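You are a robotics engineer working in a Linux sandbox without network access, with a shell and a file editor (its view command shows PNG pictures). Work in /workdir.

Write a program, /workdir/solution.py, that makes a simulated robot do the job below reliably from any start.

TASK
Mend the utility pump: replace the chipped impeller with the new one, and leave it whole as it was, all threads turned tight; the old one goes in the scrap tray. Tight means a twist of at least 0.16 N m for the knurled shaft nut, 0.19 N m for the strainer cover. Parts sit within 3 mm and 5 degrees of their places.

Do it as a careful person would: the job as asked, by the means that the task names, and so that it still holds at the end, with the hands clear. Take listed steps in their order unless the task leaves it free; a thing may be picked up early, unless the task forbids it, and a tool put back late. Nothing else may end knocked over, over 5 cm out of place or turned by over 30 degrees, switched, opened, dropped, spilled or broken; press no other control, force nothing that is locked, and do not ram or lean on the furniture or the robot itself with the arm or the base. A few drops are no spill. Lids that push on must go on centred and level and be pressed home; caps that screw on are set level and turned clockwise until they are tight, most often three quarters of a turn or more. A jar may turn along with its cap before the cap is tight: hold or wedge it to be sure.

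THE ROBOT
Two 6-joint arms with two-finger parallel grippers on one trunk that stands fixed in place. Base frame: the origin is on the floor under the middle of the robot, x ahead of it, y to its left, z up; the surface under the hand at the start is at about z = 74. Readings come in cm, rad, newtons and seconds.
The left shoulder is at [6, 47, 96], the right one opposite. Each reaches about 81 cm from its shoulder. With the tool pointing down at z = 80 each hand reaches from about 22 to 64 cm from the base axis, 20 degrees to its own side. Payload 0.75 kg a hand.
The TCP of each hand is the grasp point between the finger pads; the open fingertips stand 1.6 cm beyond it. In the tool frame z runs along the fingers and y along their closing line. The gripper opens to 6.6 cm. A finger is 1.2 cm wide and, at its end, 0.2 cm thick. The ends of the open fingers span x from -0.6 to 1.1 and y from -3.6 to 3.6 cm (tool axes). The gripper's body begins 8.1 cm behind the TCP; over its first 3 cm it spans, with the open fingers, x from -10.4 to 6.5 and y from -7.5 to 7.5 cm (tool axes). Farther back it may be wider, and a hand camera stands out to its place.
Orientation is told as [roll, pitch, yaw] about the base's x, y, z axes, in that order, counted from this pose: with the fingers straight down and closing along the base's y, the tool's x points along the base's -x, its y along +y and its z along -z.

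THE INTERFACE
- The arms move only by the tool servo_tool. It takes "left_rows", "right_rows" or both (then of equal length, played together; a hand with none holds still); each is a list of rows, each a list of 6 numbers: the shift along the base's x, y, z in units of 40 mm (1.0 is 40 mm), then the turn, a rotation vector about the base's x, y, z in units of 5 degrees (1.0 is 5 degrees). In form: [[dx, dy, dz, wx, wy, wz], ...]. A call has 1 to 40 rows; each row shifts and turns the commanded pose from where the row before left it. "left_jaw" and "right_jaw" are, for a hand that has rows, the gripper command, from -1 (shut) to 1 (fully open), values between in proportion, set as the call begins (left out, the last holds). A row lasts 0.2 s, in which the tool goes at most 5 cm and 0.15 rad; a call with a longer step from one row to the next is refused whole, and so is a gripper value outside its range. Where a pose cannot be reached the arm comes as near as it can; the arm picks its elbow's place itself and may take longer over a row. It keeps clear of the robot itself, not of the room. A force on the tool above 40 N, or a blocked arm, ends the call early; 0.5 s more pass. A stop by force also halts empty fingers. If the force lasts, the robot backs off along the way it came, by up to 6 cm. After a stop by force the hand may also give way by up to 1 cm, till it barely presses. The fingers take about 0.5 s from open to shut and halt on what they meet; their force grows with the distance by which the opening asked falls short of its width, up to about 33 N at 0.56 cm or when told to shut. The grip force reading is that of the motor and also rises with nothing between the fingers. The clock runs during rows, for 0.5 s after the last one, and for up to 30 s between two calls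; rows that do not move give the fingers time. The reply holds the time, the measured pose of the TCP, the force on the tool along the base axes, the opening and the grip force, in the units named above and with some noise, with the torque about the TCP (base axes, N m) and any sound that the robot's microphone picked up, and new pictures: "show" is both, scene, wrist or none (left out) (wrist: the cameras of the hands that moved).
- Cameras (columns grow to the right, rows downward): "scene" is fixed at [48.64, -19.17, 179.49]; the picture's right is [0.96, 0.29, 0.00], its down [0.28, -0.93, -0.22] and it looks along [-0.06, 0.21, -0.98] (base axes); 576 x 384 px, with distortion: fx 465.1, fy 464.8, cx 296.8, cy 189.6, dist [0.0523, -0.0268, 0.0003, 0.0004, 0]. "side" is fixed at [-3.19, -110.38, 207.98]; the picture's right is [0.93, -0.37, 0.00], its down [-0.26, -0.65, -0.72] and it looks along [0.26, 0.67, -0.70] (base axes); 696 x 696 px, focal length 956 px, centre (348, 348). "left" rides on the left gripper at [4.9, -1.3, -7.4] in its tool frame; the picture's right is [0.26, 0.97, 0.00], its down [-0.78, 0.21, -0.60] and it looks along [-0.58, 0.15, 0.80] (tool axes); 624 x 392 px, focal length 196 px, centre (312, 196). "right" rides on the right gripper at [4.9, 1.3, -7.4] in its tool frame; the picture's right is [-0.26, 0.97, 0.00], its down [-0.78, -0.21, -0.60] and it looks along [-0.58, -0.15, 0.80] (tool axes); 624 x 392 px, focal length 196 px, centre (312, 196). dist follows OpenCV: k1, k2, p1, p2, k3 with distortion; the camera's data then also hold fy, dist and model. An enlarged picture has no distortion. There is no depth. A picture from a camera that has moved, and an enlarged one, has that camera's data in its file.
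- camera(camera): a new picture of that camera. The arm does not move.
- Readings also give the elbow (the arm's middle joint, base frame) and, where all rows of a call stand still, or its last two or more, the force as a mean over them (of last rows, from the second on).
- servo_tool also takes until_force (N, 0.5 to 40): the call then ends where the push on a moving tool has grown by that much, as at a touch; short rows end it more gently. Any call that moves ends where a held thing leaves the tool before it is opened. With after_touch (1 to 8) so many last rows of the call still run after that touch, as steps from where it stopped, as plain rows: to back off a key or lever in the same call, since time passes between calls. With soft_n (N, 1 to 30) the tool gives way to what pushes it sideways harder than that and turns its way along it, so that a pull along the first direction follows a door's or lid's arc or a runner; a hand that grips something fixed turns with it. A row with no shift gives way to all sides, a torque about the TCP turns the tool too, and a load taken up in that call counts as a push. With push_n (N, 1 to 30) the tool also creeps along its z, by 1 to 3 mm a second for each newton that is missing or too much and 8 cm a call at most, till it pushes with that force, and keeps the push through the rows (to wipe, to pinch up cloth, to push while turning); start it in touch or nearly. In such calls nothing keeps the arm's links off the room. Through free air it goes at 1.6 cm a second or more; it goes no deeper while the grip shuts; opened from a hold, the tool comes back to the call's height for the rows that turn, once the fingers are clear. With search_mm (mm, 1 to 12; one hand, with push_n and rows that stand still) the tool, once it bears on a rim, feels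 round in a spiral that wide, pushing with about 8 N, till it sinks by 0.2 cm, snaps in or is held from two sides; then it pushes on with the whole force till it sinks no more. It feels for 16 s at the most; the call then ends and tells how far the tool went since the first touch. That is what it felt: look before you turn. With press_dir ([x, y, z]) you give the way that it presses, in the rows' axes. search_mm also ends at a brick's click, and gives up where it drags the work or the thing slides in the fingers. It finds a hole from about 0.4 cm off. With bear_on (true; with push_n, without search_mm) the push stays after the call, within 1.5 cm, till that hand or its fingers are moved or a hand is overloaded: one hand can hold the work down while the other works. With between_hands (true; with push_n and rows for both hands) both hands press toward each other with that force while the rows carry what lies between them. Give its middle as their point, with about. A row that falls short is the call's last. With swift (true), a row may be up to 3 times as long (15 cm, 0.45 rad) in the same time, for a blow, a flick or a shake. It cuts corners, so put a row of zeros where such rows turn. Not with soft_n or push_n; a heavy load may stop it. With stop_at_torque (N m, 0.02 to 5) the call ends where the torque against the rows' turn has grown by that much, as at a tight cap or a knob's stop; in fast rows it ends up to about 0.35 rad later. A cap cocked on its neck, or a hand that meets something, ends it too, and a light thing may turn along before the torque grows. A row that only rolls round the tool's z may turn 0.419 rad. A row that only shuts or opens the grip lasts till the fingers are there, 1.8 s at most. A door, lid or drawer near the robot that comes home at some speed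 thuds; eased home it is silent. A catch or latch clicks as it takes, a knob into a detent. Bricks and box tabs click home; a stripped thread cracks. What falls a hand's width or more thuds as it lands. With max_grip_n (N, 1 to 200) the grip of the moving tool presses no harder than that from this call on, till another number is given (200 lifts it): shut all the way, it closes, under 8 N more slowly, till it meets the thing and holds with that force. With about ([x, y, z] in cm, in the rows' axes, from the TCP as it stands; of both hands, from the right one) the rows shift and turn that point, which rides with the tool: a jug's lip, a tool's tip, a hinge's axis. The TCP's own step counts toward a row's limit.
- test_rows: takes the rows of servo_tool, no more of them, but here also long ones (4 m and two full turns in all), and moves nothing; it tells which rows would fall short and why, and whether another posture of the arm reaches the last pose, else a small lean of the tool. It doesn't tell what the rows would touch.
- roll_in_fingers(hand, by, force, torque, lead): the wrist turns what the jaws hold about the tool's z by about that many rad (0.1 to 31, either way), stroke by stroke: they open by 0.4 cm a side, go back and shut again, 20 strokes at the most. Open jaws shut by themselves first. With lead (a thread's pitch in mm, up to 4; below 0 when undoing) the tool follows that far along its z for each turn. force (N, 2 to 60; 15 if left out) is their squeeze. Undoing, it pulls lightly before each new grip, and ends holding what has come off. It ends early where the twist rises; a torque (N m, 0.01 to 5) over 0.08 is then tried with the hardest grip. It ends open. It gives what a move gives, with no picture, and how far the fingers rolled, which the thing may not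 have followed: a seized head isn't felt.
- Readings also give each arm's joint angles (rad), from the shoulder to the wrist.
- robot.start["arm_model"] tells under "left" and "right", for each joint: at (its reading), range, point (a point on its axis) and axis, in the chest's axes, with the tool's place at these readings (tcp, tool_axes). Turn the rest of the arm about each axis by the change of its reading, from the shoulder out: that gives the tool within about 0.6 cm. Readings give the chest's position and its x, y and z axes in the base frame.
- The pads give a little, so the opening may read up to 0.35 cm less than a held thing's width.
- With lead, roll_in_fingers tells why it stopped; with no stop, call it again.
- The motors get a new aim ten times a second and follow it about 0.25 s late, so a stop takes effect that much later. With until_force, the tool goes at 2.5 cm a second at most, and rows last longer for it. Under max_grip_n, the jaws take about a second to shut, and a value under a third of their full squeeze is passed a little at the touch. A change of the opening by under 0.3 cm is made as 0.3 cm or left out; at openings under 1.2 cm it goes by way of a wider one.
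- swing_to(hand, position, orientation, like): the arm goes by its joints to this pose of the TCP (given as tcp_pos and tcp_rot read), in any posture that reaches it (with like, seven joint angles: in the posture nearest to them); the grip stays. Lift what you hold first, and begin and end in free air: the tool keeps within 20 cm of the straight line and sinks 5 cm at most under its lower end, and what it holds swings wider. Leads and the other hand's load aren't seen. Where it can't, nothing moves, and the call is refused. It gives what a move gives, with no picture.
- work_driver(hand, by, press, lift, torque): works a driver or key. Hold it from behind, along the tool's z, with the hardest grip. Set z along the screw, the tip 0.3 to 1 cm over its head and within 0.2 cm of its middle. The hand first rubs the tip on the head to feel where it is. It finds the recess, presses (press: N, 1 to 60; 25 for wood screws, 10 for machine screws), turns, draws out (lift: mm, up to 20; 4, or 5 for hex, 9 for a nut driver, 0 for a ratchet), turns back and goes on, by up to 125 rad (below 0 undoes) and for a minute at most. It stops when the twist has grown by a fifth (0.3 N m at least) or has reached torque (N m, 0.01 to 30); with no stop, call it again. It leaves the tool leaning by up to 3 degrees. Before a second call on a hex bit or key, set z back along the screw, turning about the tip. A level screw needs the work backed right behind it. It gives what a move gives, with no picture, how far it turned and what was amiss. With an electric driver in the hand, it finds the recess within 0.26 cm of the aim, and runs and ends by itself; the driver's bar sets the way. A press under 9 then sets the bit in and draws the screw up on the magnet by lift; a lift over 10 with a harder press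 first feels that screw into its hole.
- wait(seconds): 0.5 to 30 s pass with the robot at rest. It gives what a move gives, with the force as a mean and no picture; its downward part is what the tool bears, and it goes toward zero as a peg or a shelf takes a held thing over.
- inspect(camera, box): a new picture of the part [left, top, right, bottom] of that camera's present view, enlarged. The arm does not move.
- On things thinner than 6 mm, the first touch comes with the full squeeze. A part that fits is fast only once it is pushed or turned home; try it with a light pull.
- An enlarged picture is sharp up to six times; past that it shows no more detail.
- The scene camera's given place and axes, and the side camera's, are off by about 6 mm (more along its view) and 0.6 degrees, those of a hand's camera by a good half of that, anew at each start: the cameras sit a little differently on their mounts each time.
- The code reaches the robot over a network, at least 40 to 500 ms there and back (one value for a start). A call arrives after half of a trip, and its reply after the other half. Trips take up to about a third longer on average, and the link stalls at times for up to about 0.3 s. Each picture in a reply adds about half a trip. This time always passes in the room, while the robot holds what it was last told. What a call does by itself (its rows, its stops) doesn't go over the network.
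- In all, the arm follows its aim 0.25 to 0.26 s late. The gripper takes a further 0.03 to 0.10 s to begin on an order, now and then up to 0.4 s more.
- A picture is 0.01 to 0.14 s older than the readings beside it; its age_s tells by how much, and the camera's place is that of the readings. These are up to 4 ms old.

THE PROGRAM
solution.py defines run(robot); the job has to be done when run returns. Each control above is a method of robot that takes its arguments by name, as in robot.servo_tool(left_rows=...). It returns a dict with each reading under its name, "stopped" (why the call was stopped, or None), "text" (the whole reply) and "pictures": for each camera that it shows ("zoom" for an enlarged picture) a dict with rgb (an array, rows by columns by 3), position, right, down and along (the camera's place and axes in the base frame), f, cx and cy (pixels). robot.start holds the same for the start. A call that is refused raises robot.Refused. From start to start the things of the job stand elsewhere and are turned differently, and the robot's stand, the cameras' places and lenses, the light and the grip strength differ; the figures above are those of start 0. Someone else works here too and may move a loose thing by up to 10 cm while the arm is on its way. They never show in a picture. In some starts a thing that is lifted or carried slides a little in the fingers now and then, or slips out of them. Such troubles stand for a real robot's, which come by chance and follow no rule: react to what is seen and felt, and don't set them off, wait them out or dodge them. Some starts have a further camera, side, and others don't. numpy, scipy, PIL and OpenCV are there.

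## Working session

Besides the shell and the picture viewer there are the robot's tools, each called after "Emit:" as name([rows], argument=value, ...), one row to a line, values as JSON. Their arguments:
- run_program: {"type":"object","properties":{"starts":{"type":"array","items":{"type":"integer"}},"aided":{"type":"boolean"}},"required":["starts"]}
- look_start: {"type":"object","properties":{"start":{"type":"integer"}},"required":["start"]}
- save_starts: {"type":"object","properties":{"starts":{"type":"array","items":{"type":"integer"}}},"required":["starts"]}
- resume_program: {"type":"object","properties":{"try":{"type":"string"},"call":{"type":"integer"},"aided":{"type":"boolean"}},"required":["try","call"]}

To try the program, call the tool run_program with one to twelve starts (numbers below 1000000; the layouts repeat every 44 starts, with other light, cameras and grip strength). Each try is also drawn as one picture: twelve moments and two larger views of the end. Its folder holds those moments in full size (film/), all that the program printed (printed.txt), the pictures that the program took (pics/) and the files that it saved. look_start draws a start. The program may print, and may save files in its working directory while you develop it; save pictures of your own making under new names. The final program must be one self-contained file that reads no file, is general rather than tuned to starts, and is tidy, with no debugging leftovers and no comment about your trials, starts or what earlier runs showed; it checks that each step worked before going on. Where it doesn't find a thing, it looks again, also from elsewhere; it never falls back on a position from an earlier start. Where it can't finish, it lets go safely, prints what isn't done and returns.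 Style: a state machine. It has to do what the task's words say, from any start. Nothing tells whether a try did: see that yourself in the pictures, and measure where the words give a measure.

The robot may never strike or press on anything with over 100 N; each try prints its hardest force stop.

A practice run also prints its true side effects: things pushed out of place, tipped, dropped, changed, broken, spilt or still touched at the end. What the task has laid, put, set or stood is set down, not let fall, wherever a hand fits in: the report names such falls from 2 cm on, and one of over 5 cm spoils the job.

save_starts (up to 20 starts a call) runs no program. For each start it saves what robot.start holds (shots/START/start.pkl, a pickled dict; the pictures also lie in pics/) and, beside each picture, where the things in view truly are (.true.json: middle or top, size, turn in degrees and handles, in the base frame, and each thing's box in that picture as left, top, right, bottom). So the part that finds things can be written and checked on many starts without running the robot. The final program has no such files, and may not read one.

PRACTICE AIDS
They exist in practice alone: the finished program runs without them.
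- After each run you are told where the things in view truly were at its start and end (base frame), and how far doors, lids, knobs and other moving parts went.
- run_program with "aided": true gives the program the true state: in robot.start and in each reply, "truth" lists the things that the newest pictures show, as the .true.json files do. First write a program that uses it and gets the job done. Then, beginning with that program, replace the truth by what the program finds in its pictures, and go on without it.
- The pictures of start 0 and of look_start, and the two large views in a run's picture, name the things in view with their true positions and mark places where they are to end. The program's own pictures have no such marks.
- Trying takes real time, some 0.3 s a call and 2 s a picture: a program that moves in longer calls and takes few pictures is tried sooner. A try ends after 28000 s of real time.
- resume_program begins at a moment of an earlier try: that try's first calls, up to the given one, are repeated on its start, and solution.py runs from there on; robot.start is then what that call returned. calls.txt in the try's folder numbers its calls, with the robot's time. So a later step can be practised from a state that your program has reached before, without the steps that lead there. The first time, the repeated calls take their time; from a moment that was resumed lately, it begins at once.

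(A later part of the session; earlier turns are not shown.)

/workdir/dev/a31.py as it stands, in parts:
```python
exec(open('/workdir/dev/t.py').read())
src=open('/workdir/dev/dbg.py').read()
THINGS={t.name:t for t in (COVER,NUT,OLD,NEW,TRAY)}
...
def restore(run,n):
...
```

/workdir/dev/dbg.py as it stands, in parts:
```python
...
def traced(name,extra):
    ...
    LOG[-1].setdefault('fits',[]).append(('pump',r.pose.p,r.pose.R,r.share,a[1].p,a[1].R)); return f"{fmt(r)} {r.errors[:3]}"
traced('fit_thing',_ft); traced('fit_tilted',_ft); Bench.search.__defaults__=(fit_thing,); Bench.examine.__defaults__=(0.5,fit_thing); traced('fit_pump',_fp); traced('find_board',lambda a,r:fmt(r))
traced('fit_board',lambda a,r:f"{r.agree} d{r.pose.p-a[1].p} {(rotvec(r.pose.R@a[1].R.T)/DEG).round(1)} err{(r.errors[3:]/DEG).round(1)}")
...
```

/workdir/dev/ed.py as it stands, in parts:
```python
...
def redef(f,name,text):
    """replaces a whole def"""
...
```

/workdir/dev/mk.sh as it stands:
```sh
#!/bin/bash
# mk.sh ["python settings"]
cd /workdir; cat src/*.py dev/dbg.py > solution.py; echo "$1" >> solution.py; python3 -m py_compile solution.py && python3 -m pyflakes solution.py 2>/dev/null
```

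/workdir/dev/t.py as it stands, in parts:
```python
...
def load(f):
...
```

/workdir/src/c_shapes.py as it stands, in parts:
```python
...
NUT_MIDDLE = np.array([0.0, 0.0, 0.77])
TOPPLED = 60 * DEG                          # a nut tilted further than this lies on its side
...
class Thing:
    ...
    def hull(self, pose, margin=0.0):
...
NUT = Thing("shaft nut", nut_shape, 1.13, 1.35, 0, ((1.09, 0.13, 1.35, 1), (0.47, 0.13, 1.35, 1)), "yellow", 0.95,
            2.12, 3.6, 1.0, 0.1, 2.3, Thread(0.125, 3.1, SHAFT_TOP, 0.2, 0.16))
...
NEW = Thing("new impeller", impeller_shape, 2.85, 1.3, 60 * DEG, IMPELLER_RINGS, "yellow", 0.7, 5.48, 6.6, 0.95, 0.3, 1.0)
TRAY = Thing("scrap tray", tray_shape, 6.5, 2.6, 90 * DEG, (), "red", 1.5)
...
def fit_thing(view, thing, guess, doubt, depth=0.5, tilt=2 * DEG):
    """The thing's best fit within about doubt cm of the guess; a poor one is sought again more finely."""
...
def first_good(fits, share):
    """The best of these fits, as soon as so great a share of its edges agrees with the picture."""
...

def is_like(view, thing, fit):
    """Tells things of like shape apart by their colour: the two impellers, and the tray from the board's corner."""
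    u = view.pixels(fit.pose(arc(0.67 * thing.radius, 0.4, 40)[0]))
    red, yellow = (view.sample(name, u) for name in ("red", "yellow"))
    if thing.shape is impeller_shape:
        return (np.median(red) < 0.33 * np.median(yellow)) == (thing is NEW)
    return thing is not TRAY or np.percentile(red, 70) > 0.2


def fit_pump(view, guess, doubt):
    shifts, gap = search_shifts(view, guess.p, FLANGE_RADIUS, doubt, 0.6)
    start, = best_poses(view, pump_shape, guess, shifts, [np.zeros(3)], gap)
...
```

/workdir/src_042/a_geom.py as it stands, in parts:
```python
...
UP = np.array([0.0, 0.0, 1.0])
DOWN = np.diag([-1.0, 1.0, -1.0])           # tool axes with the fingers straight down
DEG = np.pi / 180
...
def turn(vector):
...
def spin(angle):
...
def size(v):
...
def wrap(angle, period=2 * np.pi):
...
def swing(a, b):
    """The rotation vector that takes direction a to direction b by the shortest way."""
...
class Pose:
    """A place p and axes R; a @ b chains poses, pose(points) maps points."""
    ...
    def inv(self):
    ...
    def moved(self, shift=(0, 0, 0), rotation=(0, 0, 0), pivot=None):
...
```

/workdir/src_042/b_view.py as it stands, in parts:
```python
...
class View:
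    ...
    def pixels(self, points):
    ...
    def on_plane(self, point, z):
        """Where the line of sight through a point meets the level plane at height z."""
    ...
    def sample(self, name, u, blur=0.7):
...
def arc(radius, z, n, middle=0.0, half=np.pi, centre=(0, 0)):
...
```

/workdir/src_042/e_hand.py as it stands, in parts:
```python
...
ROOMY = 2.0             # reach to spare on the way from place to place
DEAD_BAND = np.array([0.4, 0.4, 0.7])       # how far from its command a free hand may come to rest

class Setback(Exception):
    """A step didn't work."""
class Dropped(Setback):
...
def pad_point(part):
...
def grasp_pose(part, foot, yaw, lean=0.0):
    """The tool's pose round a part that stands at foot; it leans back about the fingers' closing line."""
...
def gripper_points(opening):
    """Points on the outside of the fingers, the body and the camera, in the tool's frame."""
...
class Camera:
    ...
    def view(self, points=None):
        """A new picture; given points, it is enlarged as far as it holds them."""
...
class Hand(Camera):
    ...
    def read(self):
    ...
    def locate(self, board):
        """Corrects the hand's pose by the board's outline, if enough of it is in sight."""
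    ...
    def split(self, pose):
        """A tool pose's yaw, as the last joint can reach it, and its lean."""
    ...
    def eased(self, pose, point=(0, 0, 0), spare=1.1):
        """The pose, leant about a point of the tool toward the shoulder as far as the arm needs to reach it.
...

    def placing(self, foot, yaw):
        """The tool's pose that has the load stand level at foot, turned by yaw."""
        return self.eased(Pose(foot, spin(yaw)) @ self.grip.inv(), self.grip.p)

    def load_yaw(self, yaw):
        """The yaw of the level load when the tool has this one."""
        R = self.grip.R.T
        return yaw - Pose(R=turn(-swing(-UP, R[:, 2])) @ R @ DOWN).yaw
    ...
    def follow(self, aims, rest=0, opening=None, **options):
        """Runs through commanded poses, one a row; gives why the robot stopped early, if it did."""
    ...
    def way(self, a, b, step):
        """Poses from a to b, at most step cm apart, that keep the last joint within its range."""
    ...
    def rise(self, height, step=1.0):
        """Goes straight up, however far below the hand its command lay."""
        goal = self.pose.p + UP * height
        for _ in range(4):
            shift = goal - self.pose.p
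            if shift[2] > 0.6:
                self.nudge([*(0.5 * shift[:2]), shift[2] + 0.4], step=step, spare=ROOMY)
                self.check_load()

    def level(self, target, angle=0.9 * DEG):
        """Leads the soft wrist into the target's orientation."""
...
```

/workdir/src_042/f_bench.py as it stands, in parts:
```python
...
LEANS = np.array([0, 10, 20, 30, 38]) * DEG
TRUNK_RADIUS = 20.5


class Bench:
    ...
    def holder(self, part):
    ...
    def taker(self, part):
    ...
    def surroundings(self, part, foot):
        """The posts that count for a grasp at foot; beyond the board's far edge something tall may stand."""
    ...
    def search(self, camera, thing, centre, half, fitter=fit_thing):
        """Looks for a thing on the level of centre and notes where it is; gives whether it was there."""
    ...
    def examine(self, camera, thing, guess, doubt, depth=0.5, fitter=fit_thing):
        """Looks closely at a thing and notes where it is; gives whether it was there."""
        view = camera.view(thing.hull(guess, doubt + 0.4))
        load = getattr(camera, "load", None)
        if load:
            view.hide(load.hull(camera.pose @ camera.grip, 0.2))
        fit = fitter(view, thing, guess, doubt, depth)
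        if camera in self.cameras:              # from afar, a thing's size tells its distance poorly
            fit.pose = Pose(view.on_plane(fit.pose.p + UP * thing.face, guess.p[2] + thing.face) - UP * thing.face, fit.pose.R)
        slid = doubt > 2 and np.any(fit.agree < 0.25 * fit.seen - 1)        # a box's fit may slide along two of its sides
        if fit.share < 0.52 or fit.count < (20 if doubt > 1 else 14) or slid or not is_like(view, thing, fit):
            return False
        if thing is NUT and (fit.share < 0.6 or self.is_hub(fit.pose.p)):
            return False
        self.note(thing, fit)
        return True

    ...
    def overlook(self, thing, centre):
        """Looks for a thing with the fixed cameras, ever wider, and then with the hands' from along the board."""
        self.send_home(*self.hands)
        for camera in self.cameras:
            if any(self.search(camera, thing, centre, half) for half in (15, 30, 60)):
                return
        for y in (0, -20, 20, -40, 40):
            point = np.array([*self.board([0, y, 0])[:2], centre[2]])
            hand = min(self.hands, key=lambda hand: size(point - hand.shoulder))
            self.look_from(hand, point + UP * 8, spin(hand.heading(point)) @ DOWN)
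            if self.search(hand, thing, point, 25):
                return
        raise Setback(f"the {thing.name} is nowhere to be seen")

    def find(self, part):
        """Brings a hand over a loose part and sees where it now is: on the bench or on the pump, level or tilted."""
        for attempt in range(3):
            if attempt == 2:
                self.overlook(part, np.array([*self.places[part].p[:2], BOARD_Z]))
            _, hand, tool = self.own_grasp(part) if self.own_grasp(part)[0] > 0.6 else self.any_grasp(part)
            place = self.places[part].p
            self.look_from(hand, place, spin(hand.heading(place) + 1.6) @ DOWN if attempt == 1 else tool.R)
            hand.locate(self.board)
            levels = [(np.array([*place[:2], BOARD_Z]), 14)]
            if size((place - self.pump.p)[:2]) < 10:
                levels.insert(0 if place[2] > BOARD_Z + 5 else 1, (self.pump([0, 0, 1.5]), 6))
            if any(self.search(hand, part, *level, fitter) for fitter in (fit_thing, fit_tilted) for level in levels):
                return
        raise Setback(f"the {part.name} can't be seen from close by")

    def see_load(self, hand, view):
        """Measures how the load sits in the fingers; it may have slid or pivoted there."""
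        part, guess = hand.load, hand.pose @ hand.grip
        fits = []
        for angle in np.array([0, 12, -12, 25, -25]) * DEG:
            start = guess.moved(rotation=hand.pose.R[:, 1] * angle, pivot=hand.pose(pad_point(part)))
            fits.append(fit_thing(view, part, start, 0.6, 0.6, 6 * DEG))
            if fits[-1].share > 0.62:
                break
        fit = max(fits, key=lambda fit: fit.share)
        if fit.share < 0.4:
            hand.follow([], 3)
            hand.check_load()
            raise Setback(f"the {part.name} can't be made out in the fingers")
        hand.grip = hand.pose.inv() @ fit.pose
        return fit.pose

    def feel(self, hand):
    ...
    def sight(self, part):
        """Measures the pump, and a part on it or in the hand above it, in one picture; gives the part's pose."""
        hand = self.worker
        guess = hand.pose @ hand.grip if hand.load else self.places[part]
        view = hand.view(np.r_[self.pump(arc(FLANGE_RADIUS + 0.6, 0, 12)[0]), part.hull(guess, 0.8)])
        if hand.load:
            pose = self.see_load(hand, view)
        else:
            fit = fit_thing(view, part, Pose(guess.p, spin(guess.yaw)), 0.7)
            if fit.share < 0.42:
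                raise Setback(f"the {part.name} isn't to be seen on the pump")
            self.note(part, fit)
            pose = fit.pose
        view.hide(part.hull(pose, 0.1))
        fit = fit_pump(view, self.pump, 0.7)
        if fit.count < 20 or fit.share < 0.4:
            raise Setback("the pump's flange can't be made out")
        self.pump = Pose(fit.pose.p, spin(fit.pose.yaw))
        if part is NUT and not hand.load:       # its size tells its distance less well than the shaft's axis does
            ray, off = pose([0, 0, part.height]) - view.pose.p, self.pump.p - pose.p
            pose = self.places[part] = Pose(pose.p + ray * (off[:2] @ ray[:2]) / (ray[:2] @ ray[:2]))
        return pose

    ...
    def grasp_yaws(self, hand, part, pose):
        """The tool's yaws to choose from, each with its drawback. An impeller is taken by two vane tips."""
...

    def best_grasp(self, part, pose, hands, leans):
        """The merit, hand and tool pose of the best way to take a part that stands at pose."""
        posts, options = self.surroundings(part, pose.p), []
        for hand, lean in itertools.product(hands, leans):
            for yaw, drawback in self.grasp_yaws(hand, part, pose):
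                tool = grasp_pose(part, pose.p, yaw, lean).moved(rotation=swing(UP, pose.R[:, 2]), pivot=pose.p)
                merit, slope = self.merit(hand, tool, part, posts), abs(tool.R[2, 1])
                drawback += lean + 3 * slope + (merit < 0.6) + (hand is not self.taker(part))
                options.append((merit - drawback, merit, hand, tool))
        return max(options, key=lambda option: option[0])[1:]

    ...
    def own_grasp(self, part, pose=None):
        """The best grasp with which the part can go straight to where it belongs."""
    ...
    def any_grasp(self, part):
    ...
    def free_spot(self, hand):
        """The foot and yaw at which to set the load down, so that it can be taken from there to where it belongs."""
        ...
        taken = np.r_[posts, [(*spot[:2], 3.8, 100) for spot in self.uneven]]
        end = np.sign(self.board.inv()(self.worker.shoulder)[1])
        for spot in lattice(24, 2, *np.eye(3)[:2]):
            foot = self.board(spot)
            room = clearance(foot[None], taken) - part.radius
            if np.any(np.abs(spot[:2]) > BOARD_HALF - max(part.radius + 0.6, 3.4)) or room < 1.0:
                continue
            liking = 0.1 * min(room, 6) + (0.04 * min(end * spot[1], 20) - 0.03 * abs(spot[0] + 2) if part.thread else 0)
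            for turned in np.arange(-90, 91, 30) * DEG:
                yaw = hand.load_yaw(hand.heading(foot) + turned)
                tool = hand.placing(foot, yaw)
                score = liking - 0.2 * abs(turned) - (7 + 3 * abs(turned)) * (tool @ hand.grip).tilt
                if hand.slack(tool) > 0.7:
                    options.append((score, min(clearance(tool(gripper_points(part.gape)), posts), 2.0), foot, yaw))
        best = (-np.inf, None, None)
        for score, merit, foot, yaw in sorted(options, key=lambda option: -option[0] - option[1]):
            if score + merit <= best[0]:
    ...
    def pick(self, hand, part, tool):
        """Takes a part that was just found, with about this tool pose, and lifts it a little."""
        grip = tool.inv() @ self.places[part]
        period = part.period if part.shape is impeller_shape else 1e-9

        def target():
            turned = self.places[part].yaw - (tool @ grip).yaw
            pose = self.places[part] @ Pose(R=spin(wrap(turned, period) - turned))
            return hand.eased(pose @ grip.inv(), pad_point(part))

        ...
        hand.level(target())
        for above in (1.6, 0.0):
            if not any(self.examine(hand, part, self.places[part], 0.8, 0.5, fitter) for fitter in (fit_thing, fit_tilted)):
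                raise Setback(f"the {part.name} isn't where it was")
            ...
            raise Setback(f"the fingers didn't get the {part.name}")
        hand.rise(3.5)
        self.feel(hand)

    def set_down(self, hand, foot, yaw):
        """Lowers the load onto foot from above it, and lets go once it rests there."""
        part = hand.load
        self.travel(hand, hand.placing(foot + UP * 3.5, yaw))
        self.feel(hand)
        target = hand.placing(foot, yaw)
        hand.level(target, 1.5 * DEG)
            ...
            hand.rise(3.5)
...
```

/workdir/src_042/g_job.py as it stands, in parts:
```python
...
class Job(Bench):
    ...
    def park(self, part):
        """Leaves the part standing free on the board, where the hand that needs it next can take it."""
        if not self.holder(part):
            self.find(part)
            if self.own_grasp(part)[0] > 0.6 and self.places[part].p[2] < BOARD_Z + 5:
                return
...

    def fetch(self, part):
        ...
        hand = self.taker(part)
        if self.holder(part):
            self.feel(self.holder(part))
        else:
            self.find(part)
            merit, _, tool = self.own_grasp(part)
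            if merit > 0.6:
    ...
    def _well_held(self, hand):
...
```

```bash
cd /workdir; cat > /tmp/e3.py <<'EOF'
import sys; sys.path.insert(0,'dev'); from ed import *
redef('s','is_like','''
def is_like(view, thing, fit):
    """Tells by colour what the edges leave open: which impeller it is, or whether a plain outline is the nut or the tray."""
    u = view.pixels(fit.pose(arc(0.67 * thing.radius, 0.4, 40)[0]))
    red, yellow = (view.sample(name, u) for name in ("red", "yellow"))
    if thing.shape is impeller_shape:
        return (np.median(red) < 0.33 * np.median(yellow)) == (thing is NEW)
    if thing is NUT and fit.pose.tilt > TOPPLED:
        return np.percentile(yellow, 75) > 0.55
    return thing is not TRAY or np.percentile(red, 70) > 0.2
''')
sub('h','''DEAD_BAND =''','''MAX_LEAN = 41 * DEG     # beyond it the gripper's body comes down on the bench
DEAD_BAND =''')
redef('h','placing','''
    def placing(self, foot, yaw):
        """The tool's pose that has the load stand at foot, turned by yaw, and as level as the tool can lean."""
        tool = Pose(foot, spin(yaw)) @ self.grip.inv()
        lean = swing(-UP, tool.R[:, 2])
        return self.eased(tool.moved(rotation=lean * (MAX_LEAN / max(size(lean), MAX_LEAN) - 1), pivot=foot), self.grip.p)
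''')
redef('h','check_load','''
    def check_load(self, wait=False):
        """Raises Dropped if the fingers, given time, shut on nothing; a load that has only slid is still held."""
        if self.load and (wait or self.opening < self.load.width - 0.7):
            self.follow([], 3)
            if self.opening < 0.6:
                part, self.load = self.load, None
                raise Dropped(part, self.pose(self.grip.p))
''')
redef('b','see_load','''
    def see_load(self, hand, view):
        """Measures how the load sits in the fingers, where it may have slid or pivoted; gives whether it was made out."""
        part, guess, pads = hand.load, hand.pose @ hand.grip, hand.pose(pad_point(hand.load))
        for doubt, step, least in ((0.6, 12.5, 0.4), (1.6, 20, 0.5)):
            starts = [guess.moved(rotation=hand.pose.R[:, 1] * k * step * DEG, pivot=pads) for k in (0, 1, -1, 2, -2)]
            fit = first_good((fit_thing(view, part, start, doubt, doubt, 6 * DEG) for start in starts), 0.62)
            if fit.share > least:
                hand.grip = hand.pose.inv() @ fit.pose
                return True
        hand.check_load(wait=True)
        return False
''')
redef('b','feel','''
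    def check_grip(self, hand):
        hand.check_load()
        return self.see_load(hand, hand.view(hand.load.hull(hand.pose @ hand.grip, 1.2)))
''')
sub('b','''            pose = self.see_load(hand, view)
''','''            if not self.see_load(hand, view):
                raise Setback(f"the {part.name} can't be made out in the fingers")
            pose = hand.pose @ hand.grip
''')
sub('b','''        hand.rise(3.5)
        self.feel(hand)
''','''        hand.rise(3.5)
''')
sub('b','''        self.feel(hand)
        target = hand.placing(foot, yaw)
        hand.level(target, 1.5 * DEG)
        first = part.radius * np.sin((target @ hand.grip).tilt)
''','''        seen = self.check_grip(hand)
        target = hand.placing(foot, yaw)
        hand.level(target, 1.5 * DEG)
        first = part.radius * (np.sin((target @ hand.grip).tilt) if seen else 1)
''')
sub('j','''        hand.locate(self.board)
        self.feel(hand)
''','''        hand.locate(self.board)
        if not self._well_held(hand):
            raise Setback(f"the {part.name} has slid in the fingers")
''')
sub('j','''        if self.holder(part):
            self.feel(self.holder(part))
        else:
            self.find(part)
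''','''        if not self.holder(part):
            self.find(part)
''')
sub('j','''        part = hand.load
        pad = hand.grip''','''        part = hand.load
        if not self.check_grip(hand):
            return False
        pad = hand.grip''')
sub('b','''            fit.pose = Pose(view.on_plane(fit.pose.p + UP * thing.face, guess.p[2] + thing.face) - UP * thing.face, fit.pose.R)
''','''            face = fit.pose([0, 0, thing.face])
            fit.pose = fit.pose.moved(view.on_plane(face, guess.p[2] + thing.face) - face)
''')
redef('b','best_grasp','''
    def grasps(self, hand, part, pose, lean):
        """The tool's poses to choose from, each with its drawback.

        A nut on its side is taken from either end by a leaning tool, which can then stand it up by leaning the other way.
        """
        if pose.tilt < TOPPLED:
            tilt = swing(UP, pose.R[:, 2])
            return [(grasp_pose(part, pose.p, yaw, lean).moved(rotation=tilt, pivot=pose.p), drawback + lean)
                    for yaw, drawback in self.grasp_yaws(hand, part, pose)]
        foot, heading = pose(NUT_MIDDLE) - UP * part.radius, hand.heading(pose.p)
        turns = wrap(np.arctan2(pose.R[1, 2], pose.R[0, 2]) + np.array([0, np.pi]) - heading)
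        return [(grasp_pose(part, foot, heading + turned, lean), 0.2 * abs(turned) - lean)
                for turned in turns if abs(turned) < 2.7 and lean > 15 * DEG]

    def best_grasp(self, part, pose, hands, leans):
        """The merit, hand and tool pose of the best way to take a part that stands at pose."""
        posts, options = self.surroundings(part, pose.p), [(-np.inf, -np.inf, None, None)]
        for hand, lean in itertools.product(hands, leans):
            for tool, drawback in self.grasps(hand, part, pose, lean):
                merit, slope = self.merit(hand, tool, part, posts), abs(tool.R[2, 1])
                drawback += 3 * slope + (merit < 0.6) + (hand is not self.taker(part))
                options.append((merit - drawback, merit, hand, tool))
        return max(options, key=lambda option: option[0])[1:]
''')
sub('b','''        grip = tool.inv() @ self.places[part]
        period''','''        if self.places[part].tilt > TOPPLED and self.places[part].R[:2, 2] @ tool.R[:2, 2] > 0:
            self.places[part] = self.places[part] @ Pose(2 * NUT_MIDDLE, DOWN)        # the end that faces the hand is to be the top
        grip = tool.inv() @ self.places[part]
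        period''')
sub('b','''        for camera in self.cameras:
            if any(self.search(camera, thing, centre, half) for half in (15, 30, 60)):
                return
''','''        for fitter, camera in itertools.product(FITTERS, self.cameras):
            if any(self.search(camera, thing, centre, half, fitter) for half in (15, 30, 60)):
                return
''')
sub('b','''            if self.search(hand, thing, point, 25):''','''            if any(self.search(hand, thing, point, 25, fitter) for fitter in FITTERS):''')
sub('b','''for fitter in (fit_thing, fit_tilted) for level in levels''','''for fitter in FITTERS for level in levels''')
sub('b','''0.8, 0.5, fitter) for fitter in (fit_thing, fit_tilted)''','''0.8, 0.5, fitter) for fitter in FITTERS''')
sub('b','''TRUNK_RADIUS = 20.5
''','''TRUNK_RADIUS = 20.5
FITTERS = fit_thing, fit_tilted
''')
sub('b','''for turned in np.arange(-90, 91, 30) * DEG:''','''for turned in np.arange(-120, 121, 30) * DEG:''')
sub('/workdir/dev/dbg.py','''traced('fit_tilted',_ft); ''','''traced('fit_tilted',_ft); FITTERS=(fit_thing,fit_tilted); ''')
EOF
python3 /tmp/e3.py; grep -n "feel" src/*.py; sh dev/mk.sh "RESUME=('042_start104',406); STOP_AT='fetch cover'; VERBOSE=True"; python3 - <<'EOF'
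__name__='x'; exec(open('/workdir/dev/a31.py').read())
j=restore('042_start104',406)
for az in range(0,180,30):
    R=turn(90*DEG*np.array([-np.sin(az*DEG),np.cos(az*DEG),0])); j.places[NUT]=Pose(np.array([32.8,25.1,76.5])-R@NUT_MIDDLE,R)
    print(az,j.own_grasp(NUT)[0],end=' '); m,h,t=j.any_grasp(NUT); print(round(m,2),h.name,t.p,(np.r_[h.split(t)[0],h.split(t)[1]]/DEG).round())
    if j.places[NUT].R[:2,2]@t.R[:2,2]>0: j.places[NUT]=j.places[NUT]@Pose(2*NUT_MIDDLE,DOWN)
    h.load=NUT; h.grip=t.inv()@j.places[NUT]; t0=time.time(); foot,yaw=j.free_spot(h); t=h.placing(foot,yaw); print('   ',foot,t.p,(np.r_[h.split(t)[0],h.split(t)[1]]/DEG).round(),'tilt',round((t@h.grip).tilt/DEG),'low',t(gripper_points(3.6))[:,2].min().round(2),t(gripper_points(3.6))[15:25,2].min().round(2),round(time.time()-t0,1)); h.load=None
EOF
```

```text
0 -inf 2.0 left [32.263 25.06  77.466] [ -0.  -0. -38.   0.]
    [33.818 28.372 75.401] [33.396 27.813 76.868] [-124.   34.  -23.    0.] tilt 11 low 75.5 76.16 0.2
30 -inf 2.0 left [32.355 24.797 77.466] [ 30.  19. -33.   0.]
    [33.818 28.372 75.401] [33.396 27.813 76.868] [-124.   34.  -23.    0.] tilt 11 low 75.5 76.16 0.2
60 -inf 1.52 left [32.566 24.615 77.466] [ 60.  33. -19.   0.]
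    [33.818 28.372 75.401] [33.396 27.813 76.868] [-124.   34.  -23.    0.] tilt 11 low 75.5 76.16 0.2
90 -inf 0.68 left [32.84  24.852 77.481] [90. 20. -0.  0.]
    [33.818 28.372 75.401] [33.582 28.091 76.767] [-124.   34.  -23.    0.] tilt 29 low 75.39 76.06 0.2
120 -inf 1.75 left [32.559 25.438 77.486] [-60. -26. -15.   0.]
    [33.818 28.372 75.401] [33.481 27.939 76.841] [-124.   34.  -23.    0.] tilt 19 low 75.47 76.13 0.2
150 -inf 2.0 left [32.315 25.334 77.466] [-30. -19. -33.   0.]
    [33.818 28.372 75.401] [33.396 27.813 76.868] [-124.   34.  -23.    0.] tilt 11 low 75.5 76.16 0.2
```

Emit:
resume_program(try="042_start104", call=406, aided=true)

```text
start 104: the program ran to its end; ended at 1141 s after 194 calls; force stops 0; side effects: none; picture: runs/043_start104/film.png
truly, at the start (base frame, cm): new impeller middle [36.0, 2.5, 76.9], turned -90.0 degrees; strainer cover middle [43.5, 15.0, 90.3], turned -90.0 degrees; scrap tray inside top [64.9, -31.3, 74.4], turned -96.0 degrees; utility pump middle [45.0, 15.0, 83.0], turned -90.0 degrees; pump repair board middle [41.5, 15.0, 75.5], turned -90.0 degrees
truly, at the end (base frame, cm): new impeller middle [43.4, 15.1, 88.9], turned -30.0 degrees; knurled shaft nut middle [43.4, 15.1, 90.1], turned 42.0 degrees; strainer cover middle [39.5, 35.1, 78.5], turned 38.0 degrees; chipped impeller middle [64.5, -31.5, 75.1], turned 131.0 degrees; scrap tray inside top [64.5, -31.5, 74.4], turned -97.0 degrees; utility pump middle [44.9, 15.1, 83.0], turned -90.0 degrees; pump repair board middle [41.5, 15.0, 75.5], turned -90.0 degrees; leaflet middle [66.2, 5.5, 87.3], turned -94.0 degrees
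[406 t0 r759] re-lay nut
[446 t810 r815] fetch nut
[464 t839 r835] start nut
start nut: the shaft nut has left the fingers.
[466 t844 r839] fetch nut
[483 t866 r855] start nut
[513 t922 r931] tighten nut
[600 t1141 r1212] fetch cover
```

```bash
cd /workdir; sed -n 1,75p runs/043_start104/trace.txt | cut -c1-230
```

```text
406 t0 STATE re-lay nut real 759
407 t752    go [1]  l [33.   26.88 84.65] y23 [1.9 2.1] F[-1.  1. -5.] Mz-0.02 w6.58 
408 t753    go [1]  l [34.64 27.72 88.73] y23 [0.9 1.1] F[-1. -3. -5.] Mz0.07 w6.58 
409 t753     fit_board [14 28 20  0] d[-0.04 -0.05 -0.  ] [-0.1  0.2 -0. ] err[0.6 0.4 0.2]
411 t753     fit_thing shaft nut [32.72 24.96 73.05] y1 t0.6 [26  9  9  6] sh0.43 | [32.3, 25.6, 76.5] [75.4, 77.6] y153.0 t90
412 t753     fit_thing shaft nut [37.41 36.71 76.29] y-1 t0.5 [13  7  5  8] sh0.28 | [32.3, 25.6, 76.5] [75.4, 77.6] y153.0 t90
413 t753     fit_thing shaft nut [40.75 18.01 71.88] y-1 t0.5 [20  3 12  8] sh0.37 | [32.3, 25.6, 76.5] [75.4, 77.6] y153.0 t90
414 t753     fit_thing shaft nut [32.53 25.   73.84] y0 t0.2 [18  7 14  9] sh0.41 | [32.3, 25.6, 76.5] [75.4, 77.6] y153.0 t90
415 t753     fit_thing shaft nut [42.19 19.96 73.51] y0 t0.7 [22  4  2  9] sh0.32 | [32.3, 25.6, 76.5] [75.4, 77.6] y153.0 t90
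416 t753     fit_thing shaft nut [37.95 18.4  75.51] y-0 t0.1 [11  7 10 13] sh0.35 | [32.3, 25.6, 76.5] [75.4, 77.6] y153.0 t90
418 t753     fit_tilted shaft nut [32.99 25.83 76.13] y7 t91.2 [33 31 18 18] sh0.93 | [32.3, 25.6, 76.5] [75.4, 77.6] y153.0 t90
419 t765    go [1]  l [32.49 24.96 85.94] y62 [ 34.5 -17.1] F[-4.  8.  2.] Mz-0.13 w3.58 
420 t766    go [1]  l [32.61 24.57 82.03] y63 [ 34.1 -17.5] F[ 2. -1.  4.] Mz0.01 w3.58 
420 t766    level [0]  l [32.61 24.57 82.03] y63 [ 34.1 -17.5] F[ 2. -1.  4.] Mz0.01 w3.58 
421 t766     fit_thing shaft nut [33.88 25.85 76.95] y8 t91.9 [44 21 22 20] sh0.92 | [32.3, 25.6, 76.5] [75.4, 77.6] y153.0 t90
421 t766    level [0]  l [32.61 24.57 82.03] y63 [ 34.1 -17.5] F[ 2. -1.  4.] Mz0.01 w3.58 
424 t772    settle [3] True l [33.29 24.66 79.76] y62 [ 34.5 -17.5] F[-5.  6.  3.] Mz0.06 w3.58 
425 t772     fit_thing shaft nut [33.76 25.76 76.89] y8 t92.1 [41 20 23 20] sh0.90 | [32.3, 25.6, 76.5] [75.4, 77.6] y153.0 t90
425 t772    level [0]  l [33.29 24.66 79.76] y62 [ 34.5 -17.5] F[-5.  6.  3.] Mz0.06 w3.58 
430 t780    settle [5] True l [33.3  24.54 77.86] y63 [ 34.3 -17.6] F[2. 1. 1.] Mz-0.14 w3.58 
431 t782    grab [1] True l [33.2  24.48 77.91] y63 [ 34.4 -17.7] F[-1.  3.  2.] Mz-0.07 w2.18 | [32.4, 25.5, 76.5] [75.4, 77.7] y152.0 t89
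432 t784    free_spot [0] ([33.82 28.37 75.4 ], -3.13)  
433 t786    go [1]  l [33.11 25.22 88.8 ] y62 [ 37.  -17.4] F[-0.  1. -7.] Mz-0.01 w2.18 | [32.5, 26.2, 87.5] [86.3, 88.6] y152.0 t92
434 t792    go [1]  l [33.51 27.37 88.65] y-124 [ 35.5 -20.5] F[ 6. -8. -4.] Mz0.09 w2.18 | [33.1, 28.6, 87.6] [86.7, 88.6] y-32.0 t14
435 t792     fit_board [ 0 42  0  0] d[0.75 0.44 0.23] [ 0.2 -1.3  2. ] err[1.  1.  0.7]
436 t795    go [1]  l [33.51 27.27 80.69] y-124 [ 34.6 -20.9] F[ 0. -2.  3.] Mz0.05 w2.18 | [32.9, 28.6, 79.6] [78.7, 80.6] y-32.0 t15
437 t795     fit_thing shaft nut [33.9  27.86 79.27] y-179 t11.8 [38 24 11 13] sh0.80 | [32.9, 28.6, 79.6] [78.7, 80.6] y-32.0 t15
437 t795    level [0]  l [33.51 27.27 80.69] y-124 [ 34.6 -20.9] F[ 0. -2.  3.] Mz0.05 w2.18 | [32.9, 28.6, 79.6] [78.7, 80.6] y-32.0 t15
445 t807    lower [8] 0.45 l [33.41 27.94 77.27] y-124 [ 35.7 -20.5] F[-9.  6. 14.] Mz0.03 w2.18 | [32.7, 29.3, 76.2] [75.3, 77.1] y-31.0 t13
446 t810    let_go [1]  l [33.48 27.83 81.01] y-124 [ 35.8 -20.3] F[ 2. -2. -6.] Mz-0.05 w3.58 
446 t810 STATE fetch nut real 815
447 t812    go [1]  l [33.16 28.19 87.96] y-125 [ 37.  -18.8] F[-1.  0. -6.] Mz-0.05 w6.58 
448 t818    go [1]  l [35.61 29.71 89.22] y26 [0.4 0.4] F[ 7. -4. -2.] Mz-0.1 w6.58 
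449 t818     fit_board [12 40 17  0] d[-0.05 -0.07 -0.04] [-0.1 -0.  -0.1] err[0.7 0.4 0.2]
451 t818     fit_thing shaft nut [33.06 28.65 75.23] y0 t0.7 [40 24 16 15] sh0.82 | [32.7, 29.2, 76.0] [75.4, 76.6] y-31.0 t0
452 t822    go [1]  l [33.62 28.89 86.42] y26 [-0.2 -0.5] F[ 2. -0.  3.] Mz-0.18 w3.58 
453 t823    go [1]  l [33.68 28.8  82.23] y26 [-0.2 -0.5] F[ 2. -1.  4.] Mz-0.1 w3.58 
453 t823    level [0]  l [33.68 28.8  82.23] y26 [-0.2 -0.5] F[ 2. -1.  4.] Mz-0.1 w3.58 
454 t823     fit_thing shaft nut [33.1  28.65 75.23] y0 t0.3 [48 24 14 18] sh0.90 | [32.7, 29.2, 76.0] [75.4, 76.6] y-31.0 t0
454 t823    level [0]  l [33.68 28.8  82.23] y26 [-0.2 -0.5] F[ 2. -1.  4.] Mz-0.1 w3.58 
457 t829    settle [3] True l [33.19 28.61 79.08] y26 [-0.2 -0.5] F[1. 0. 4.] Mz-0.11 w3.58 
458 t829     fit_thing shaft nut [33.1  28.62 75.2 ] y0 t0.6 [48 18 15 20] sh0.87 | [32.7, 29.2, 76.0] [75.4, 76.6] y-31.0 t0
458 t829    level [0]  l [33.19 28.61 79.08] y26 [-0.2 -0.5] F[1. 0. 4.] Mz-0.11 w3.58 
461 t835    settle [3] True l [33.15 28.58 77.28] y26 [-0.3 -0.5] F[ 1. -1.  4.] Mz0.04 w3.58 
462 t837    grab [1] True l [33.16 28.59 77.26] y26 [-0.3 -0.5] F[ 1. -2.  8.] Mz-0.03 w2.18 | [32.7, 29.2, 76.0] [75.4, 76.6] y-31.0 t0
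464 t839     fit_thing shaft nut [32.37 29.17 78.09] y-0 t2.8 [39 19 16 20] sh0.86 | [32.0, 29.8, 79.0] [78.3, 79.6] y-31.0 t2
464 t839    _well_held [1] True  
464 t839 STATE start nut real 835
465 t842   STOP stopped in row 6 (left hand): the held thing left the tool; the commanded pose is now the measured one
465 t842   SOUND heard: thud
465 t842    go [1] stopped in row 6 (left hand): the held thing left the tool; the commanded pose is now the measured one l [32.41 29.29 94.92] y26 [1.3 1.4] F[ 1. -1.  0.] Mz0.06 w0.0 | [31.6, 29.9, 76.0] [75.4, 76.6] y-30.0 t0
466 t844 SETBACK the shaft nut has left the fingers
466 t844 STATE fetch nut real 839
467 t845    go [1]  l [33.96 30.37 89.8 ] y26 [-0.4 -0.5] F[ 1. -2.  3.] Mz0.08 w6.59 
468 t845     fit_board [11 45 18  0] d[ 0.03 -0.01  0.06] [-0.1  0.   0. ] err[0.8 0.4 0.2]
470 t845     fit_thing shaft nut [32.02 29.26 75.3 ] y0 t0.6 [42 23 18 17] sh0.86 | [31.6, 29.9, 76.0] [75.4, 76.6] y-30.0 t0
471 t849    go [1]  l [32.45 29.3  85.66] y26 [-0.2 -0.7] F[1. 0. 4.] Mz-0.1 w3.58 
472 t850    go [1]  l [32.46 29.25 82.21] y26 [-0.2 -0.7] F[2. 0. 3.] Mz-0.07 w3.58 
472 t850    level [0]  l [32.46 29.25 82.21] y26 [-0.2 -0.7] F[2. 0. 3.] Mz-0.07 w3.58 
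473 t850     fit_thing shaft nut [32.04 29.27 75.18] y0 t0.5 [48 24 11 18] sh0.87 | [31.6, 29.9, 76.0] [75.4, 76.6] y-30.0 t0
473 t850    level [0]  l [32.46 29.25 82.21] y26 [-0.2 -0.7] F[2. 0. 3.] Mz-0.07 w3.58 
476 t856    settle [3] True l [32.1  29.27 79.13] y26 [-0.2 -0.7] F[ 3. -1.  4.] Mz-0.04 w3.58 
477 t856     fit_thing shaft nut [32.02 29.23 75.16] y0 t0.6 [48 17 15 20] sh0.86 | [31.6, 29.9, 76.0] [75.4, 76.6] y-30.0 t0
477 t856    level [0]  l [32.1  29.27 79.13] y26 [-0.2 -0.7] F[ 3. -1.  4.] Mz-0.04 w3.58 
480 t862    settle [3] True l [32.03 29.26 77.26] y26 [-0.2 -0.7] F[4. 0. 4.] Mz-0.03 w3.58 
481 t864    grab [1] True l [31.99 29.29 77.23] y26 [-0.1 -0.7] F[-2.  2.  5.] Mz0.1 w2.19 | [31.6, 30.0, 76.0] [75.4, 76.7] y-30.0 t1
483 t866     fit_thing shaft nut [31.29 29.76 78.24] y-0 t3.0 [38 20 17 20] sh0.88 | [30.9, 30.4, 79.1] [78.5, 79.8] y-34.0 t2
483 t866    _well_held [1] True  
483 t866 STATE start nut real 855
484 t869    go [1]  l [31.2  29.91 95.27] y26 [1.3 1.3] F[ 1.  2. -6.] Mz-0.09 w2.14 | [30.7, 30.5, 93.9] [93.3, 94.6] y-39.0 t3
485 t872    go [1]  l [43.74 14.87 95.33] y116 [ 2.6 -1.4] F[-10.  11.  -3.] Mz-0.14 w2.14 | [43.3, 15.4, 94.0] [93.3, 94.6] y51.0 t2
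486 t872     fit_board [21  6 38  0] d[0.14 0.21 0.04] [ 0.7 -0.1  0.2] err[0.2 0.9 0.1]
487 t872     fit_thing shaft nut [43.66 14.9  93.13] y90 t0.7 [40 18 20 13] sh0.84 | [43.3, 15.3, 93.9] [93.3, 94.6] y51.0 t2
487 t872    _well_held [1] True  
487 t872    level [0]  l [43.64 14.89 95.28] y116 [ 2.  -1.3] F[-10.  11.  -3.] Mz-0.14 w2.14 | [43.3, 15.3, 93.9] [93.3, 94.6] y51.0 t2
```

```bash
cd /workdir; sh dev/mk.sh "RESUME=('042_start104',406); STOP_AT='fetch cover'; VERBOSE=True; _gr=Bench.grasps; Bench.grasps=lambda s,h,p,pose,lean: [g for g in _gr(s,h,p,pose,lean) if pose.tilt<TOPPLED or g[0].R[1,2]<0]"
```

```text
(no output)
```

Emit:
resume_program(try="042_start104", call=406, aided=true)

```text
start 104: the program ran to its end; ended at 855 s after 77 calls; force stops 0; side effects: none; picture: runs/044_start104/film.png
truly, at the start (base frame, cm): new impeller middle [36.0, 2.5, 76.9], turned -90.0 degrees; strainer cover middle [43.5, 15.0, 90.3], turned -90.0 degrees; scrap tray inside top [64.9, -31.3, 74.4], turned -96.0 degrees; utility pump middle [45.0, 15.0, 83.0], turned -90.0 degrees; pump repair board middle [41.5, 15.0, 75.5], turned -90.0 degrees
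truly, at the end (base frame, cm): new impeller middle [43.4, 15.1, 88.9], turned -29.0 degrees; knurled shaft nut middle [32.3, 25.6, 76.5], turned 153.0 degrees; strainer cover middle [39.5, 35.1, 78.5], turned 38.0 degrees; chipped impeller middle [64.5, -31.5, 75.1], turned 131.0 degrees; scrap tray inside top [64.5, -31.5, 74.4], turned -97.0 degrees; utility pump middle [44.9, 15.1, 83.0], turned -90.0 degrees; pump repair board middle [41.5, 15.0, 75.5], turned -90.0 degrees; leaflet middle [66.2, 5.5, 87.3], turned -94.0 degrees
[406 t0 r2] re-lay nut
re-lay nut: no hand can get at the shaft nut.
[417 t753 r13] re-lay nut
re-lay nut: no hand can get at the shaft nut.
[427 t766 r26] re-lay nut
re-lay nut: no hand can get at the shaft nut.
[445 t798 r51] re-lay nut
re-lay nut: no hand can get at the shaft nut.
[455 t807 r60] re-lay nut
re-lay nut: no hand can get at the shaft nut.
[473 t839 r84] re-lay nut
re-lay nut: no hand can get at the shaft nut.
```

```bash
cd /workdir; grep -n STATE runs/038_start55/trace.txt | sed -n 3,9p; grep -n STATE runs/038_start45/trace.txt | sed -n 3,9p; ls runs/038_start55; sh dev/mk.sh "RESUME=('038_start55',142); STOP_AT='fetch cover'; VERBOSE=True"
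```

```text
39:44 t74 STATE park cover real 75
63:74 t118 STATE unscrew nut real 119
126:139 t260 STATE park nut real 322
132:142 t265 STATE park nut real 328
256:283 t383 STATE park nut real 502
378:422 t505 STATE park nut real 684
394:437 t518 STATE park nut real 699
50:58 t94 STATE park cover real 91
74:96 t147 STATE unscrew nut real 147
137:166 t292 STATE park nut real 344
143:169 t297 STATE park nut real 349
166:194 t302 STATE park nut real 382
175:201 t324 STATE park nut real 388
253:290 t380 STATE park nut real 508
calls.txt
film
film.png
log.pkl
pics
printed.txt
snap.pkl
solution.py
start.pkl
trace.txt
```

Emit:
resume_program(try="038_start55", call=142, aided=true)

```text
start 55: the program ran to its end; ended at 845 s after 613 calls; force stops 0; side effects: none; picture: runs/045_start55/film.png
truly, at the start (base frame, cm): new impeller middle [41.0, 2.5, 76.9], turned -90.0 degrees; strainer cover middle [48.5, 15.0, 90.3], turned -90.0 degrees; scrap tray inside top [66.1, -24.7, 74.4], turned -95.0 degrees; utility pump middle [50.0, 15.0, 83.0], turned -90.0 degrees; pump repair board middle [46.5, 15.0, 75.5], turned -90.0 degrees
truly, at the end (base frame, cm): new impeller middle [41.0, 2.5, 76.9], turned -90.0 degrees; knurled shaft nut middle [30.5, 12.9, 75.1], turned 137.0 degrees; strainer cover middle [44.6, 35.2, 78.5], turned -162.0 degrees; chipped impeller middle [48.5, 15.0, 88.9], turned -90.0 degrees; scrap tray inside top [66.1, -24.7, 74.4], turned -95.0 degrees; utility pump middle [50.0, 15.0, 83.0], turned -90.0 degrees; pump repair board middle [46.5, 15.0, 75.5], turned -90.0 degrees; leaflet middle [78.7, 8.8, 87.3], turned -78.0 degrees
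[142 t0 r299] park nut
park nut: the shaft nut can't be seen from close by.
[275 t355 r472] park nut
park nut: the shaft nut isn't where it was.
[306 t412 r512] park nut
park nut: the shaft nut isn't where it was.
[450 t549 r696] park nut
park nut: the shaft nut isn't where it was.
[581 t672 r860] park nut
park nut: the shaft nut can't be seen from close by.
[721 t783 r1057] park nut
park nut: the shaft nut isn't where it was.
```

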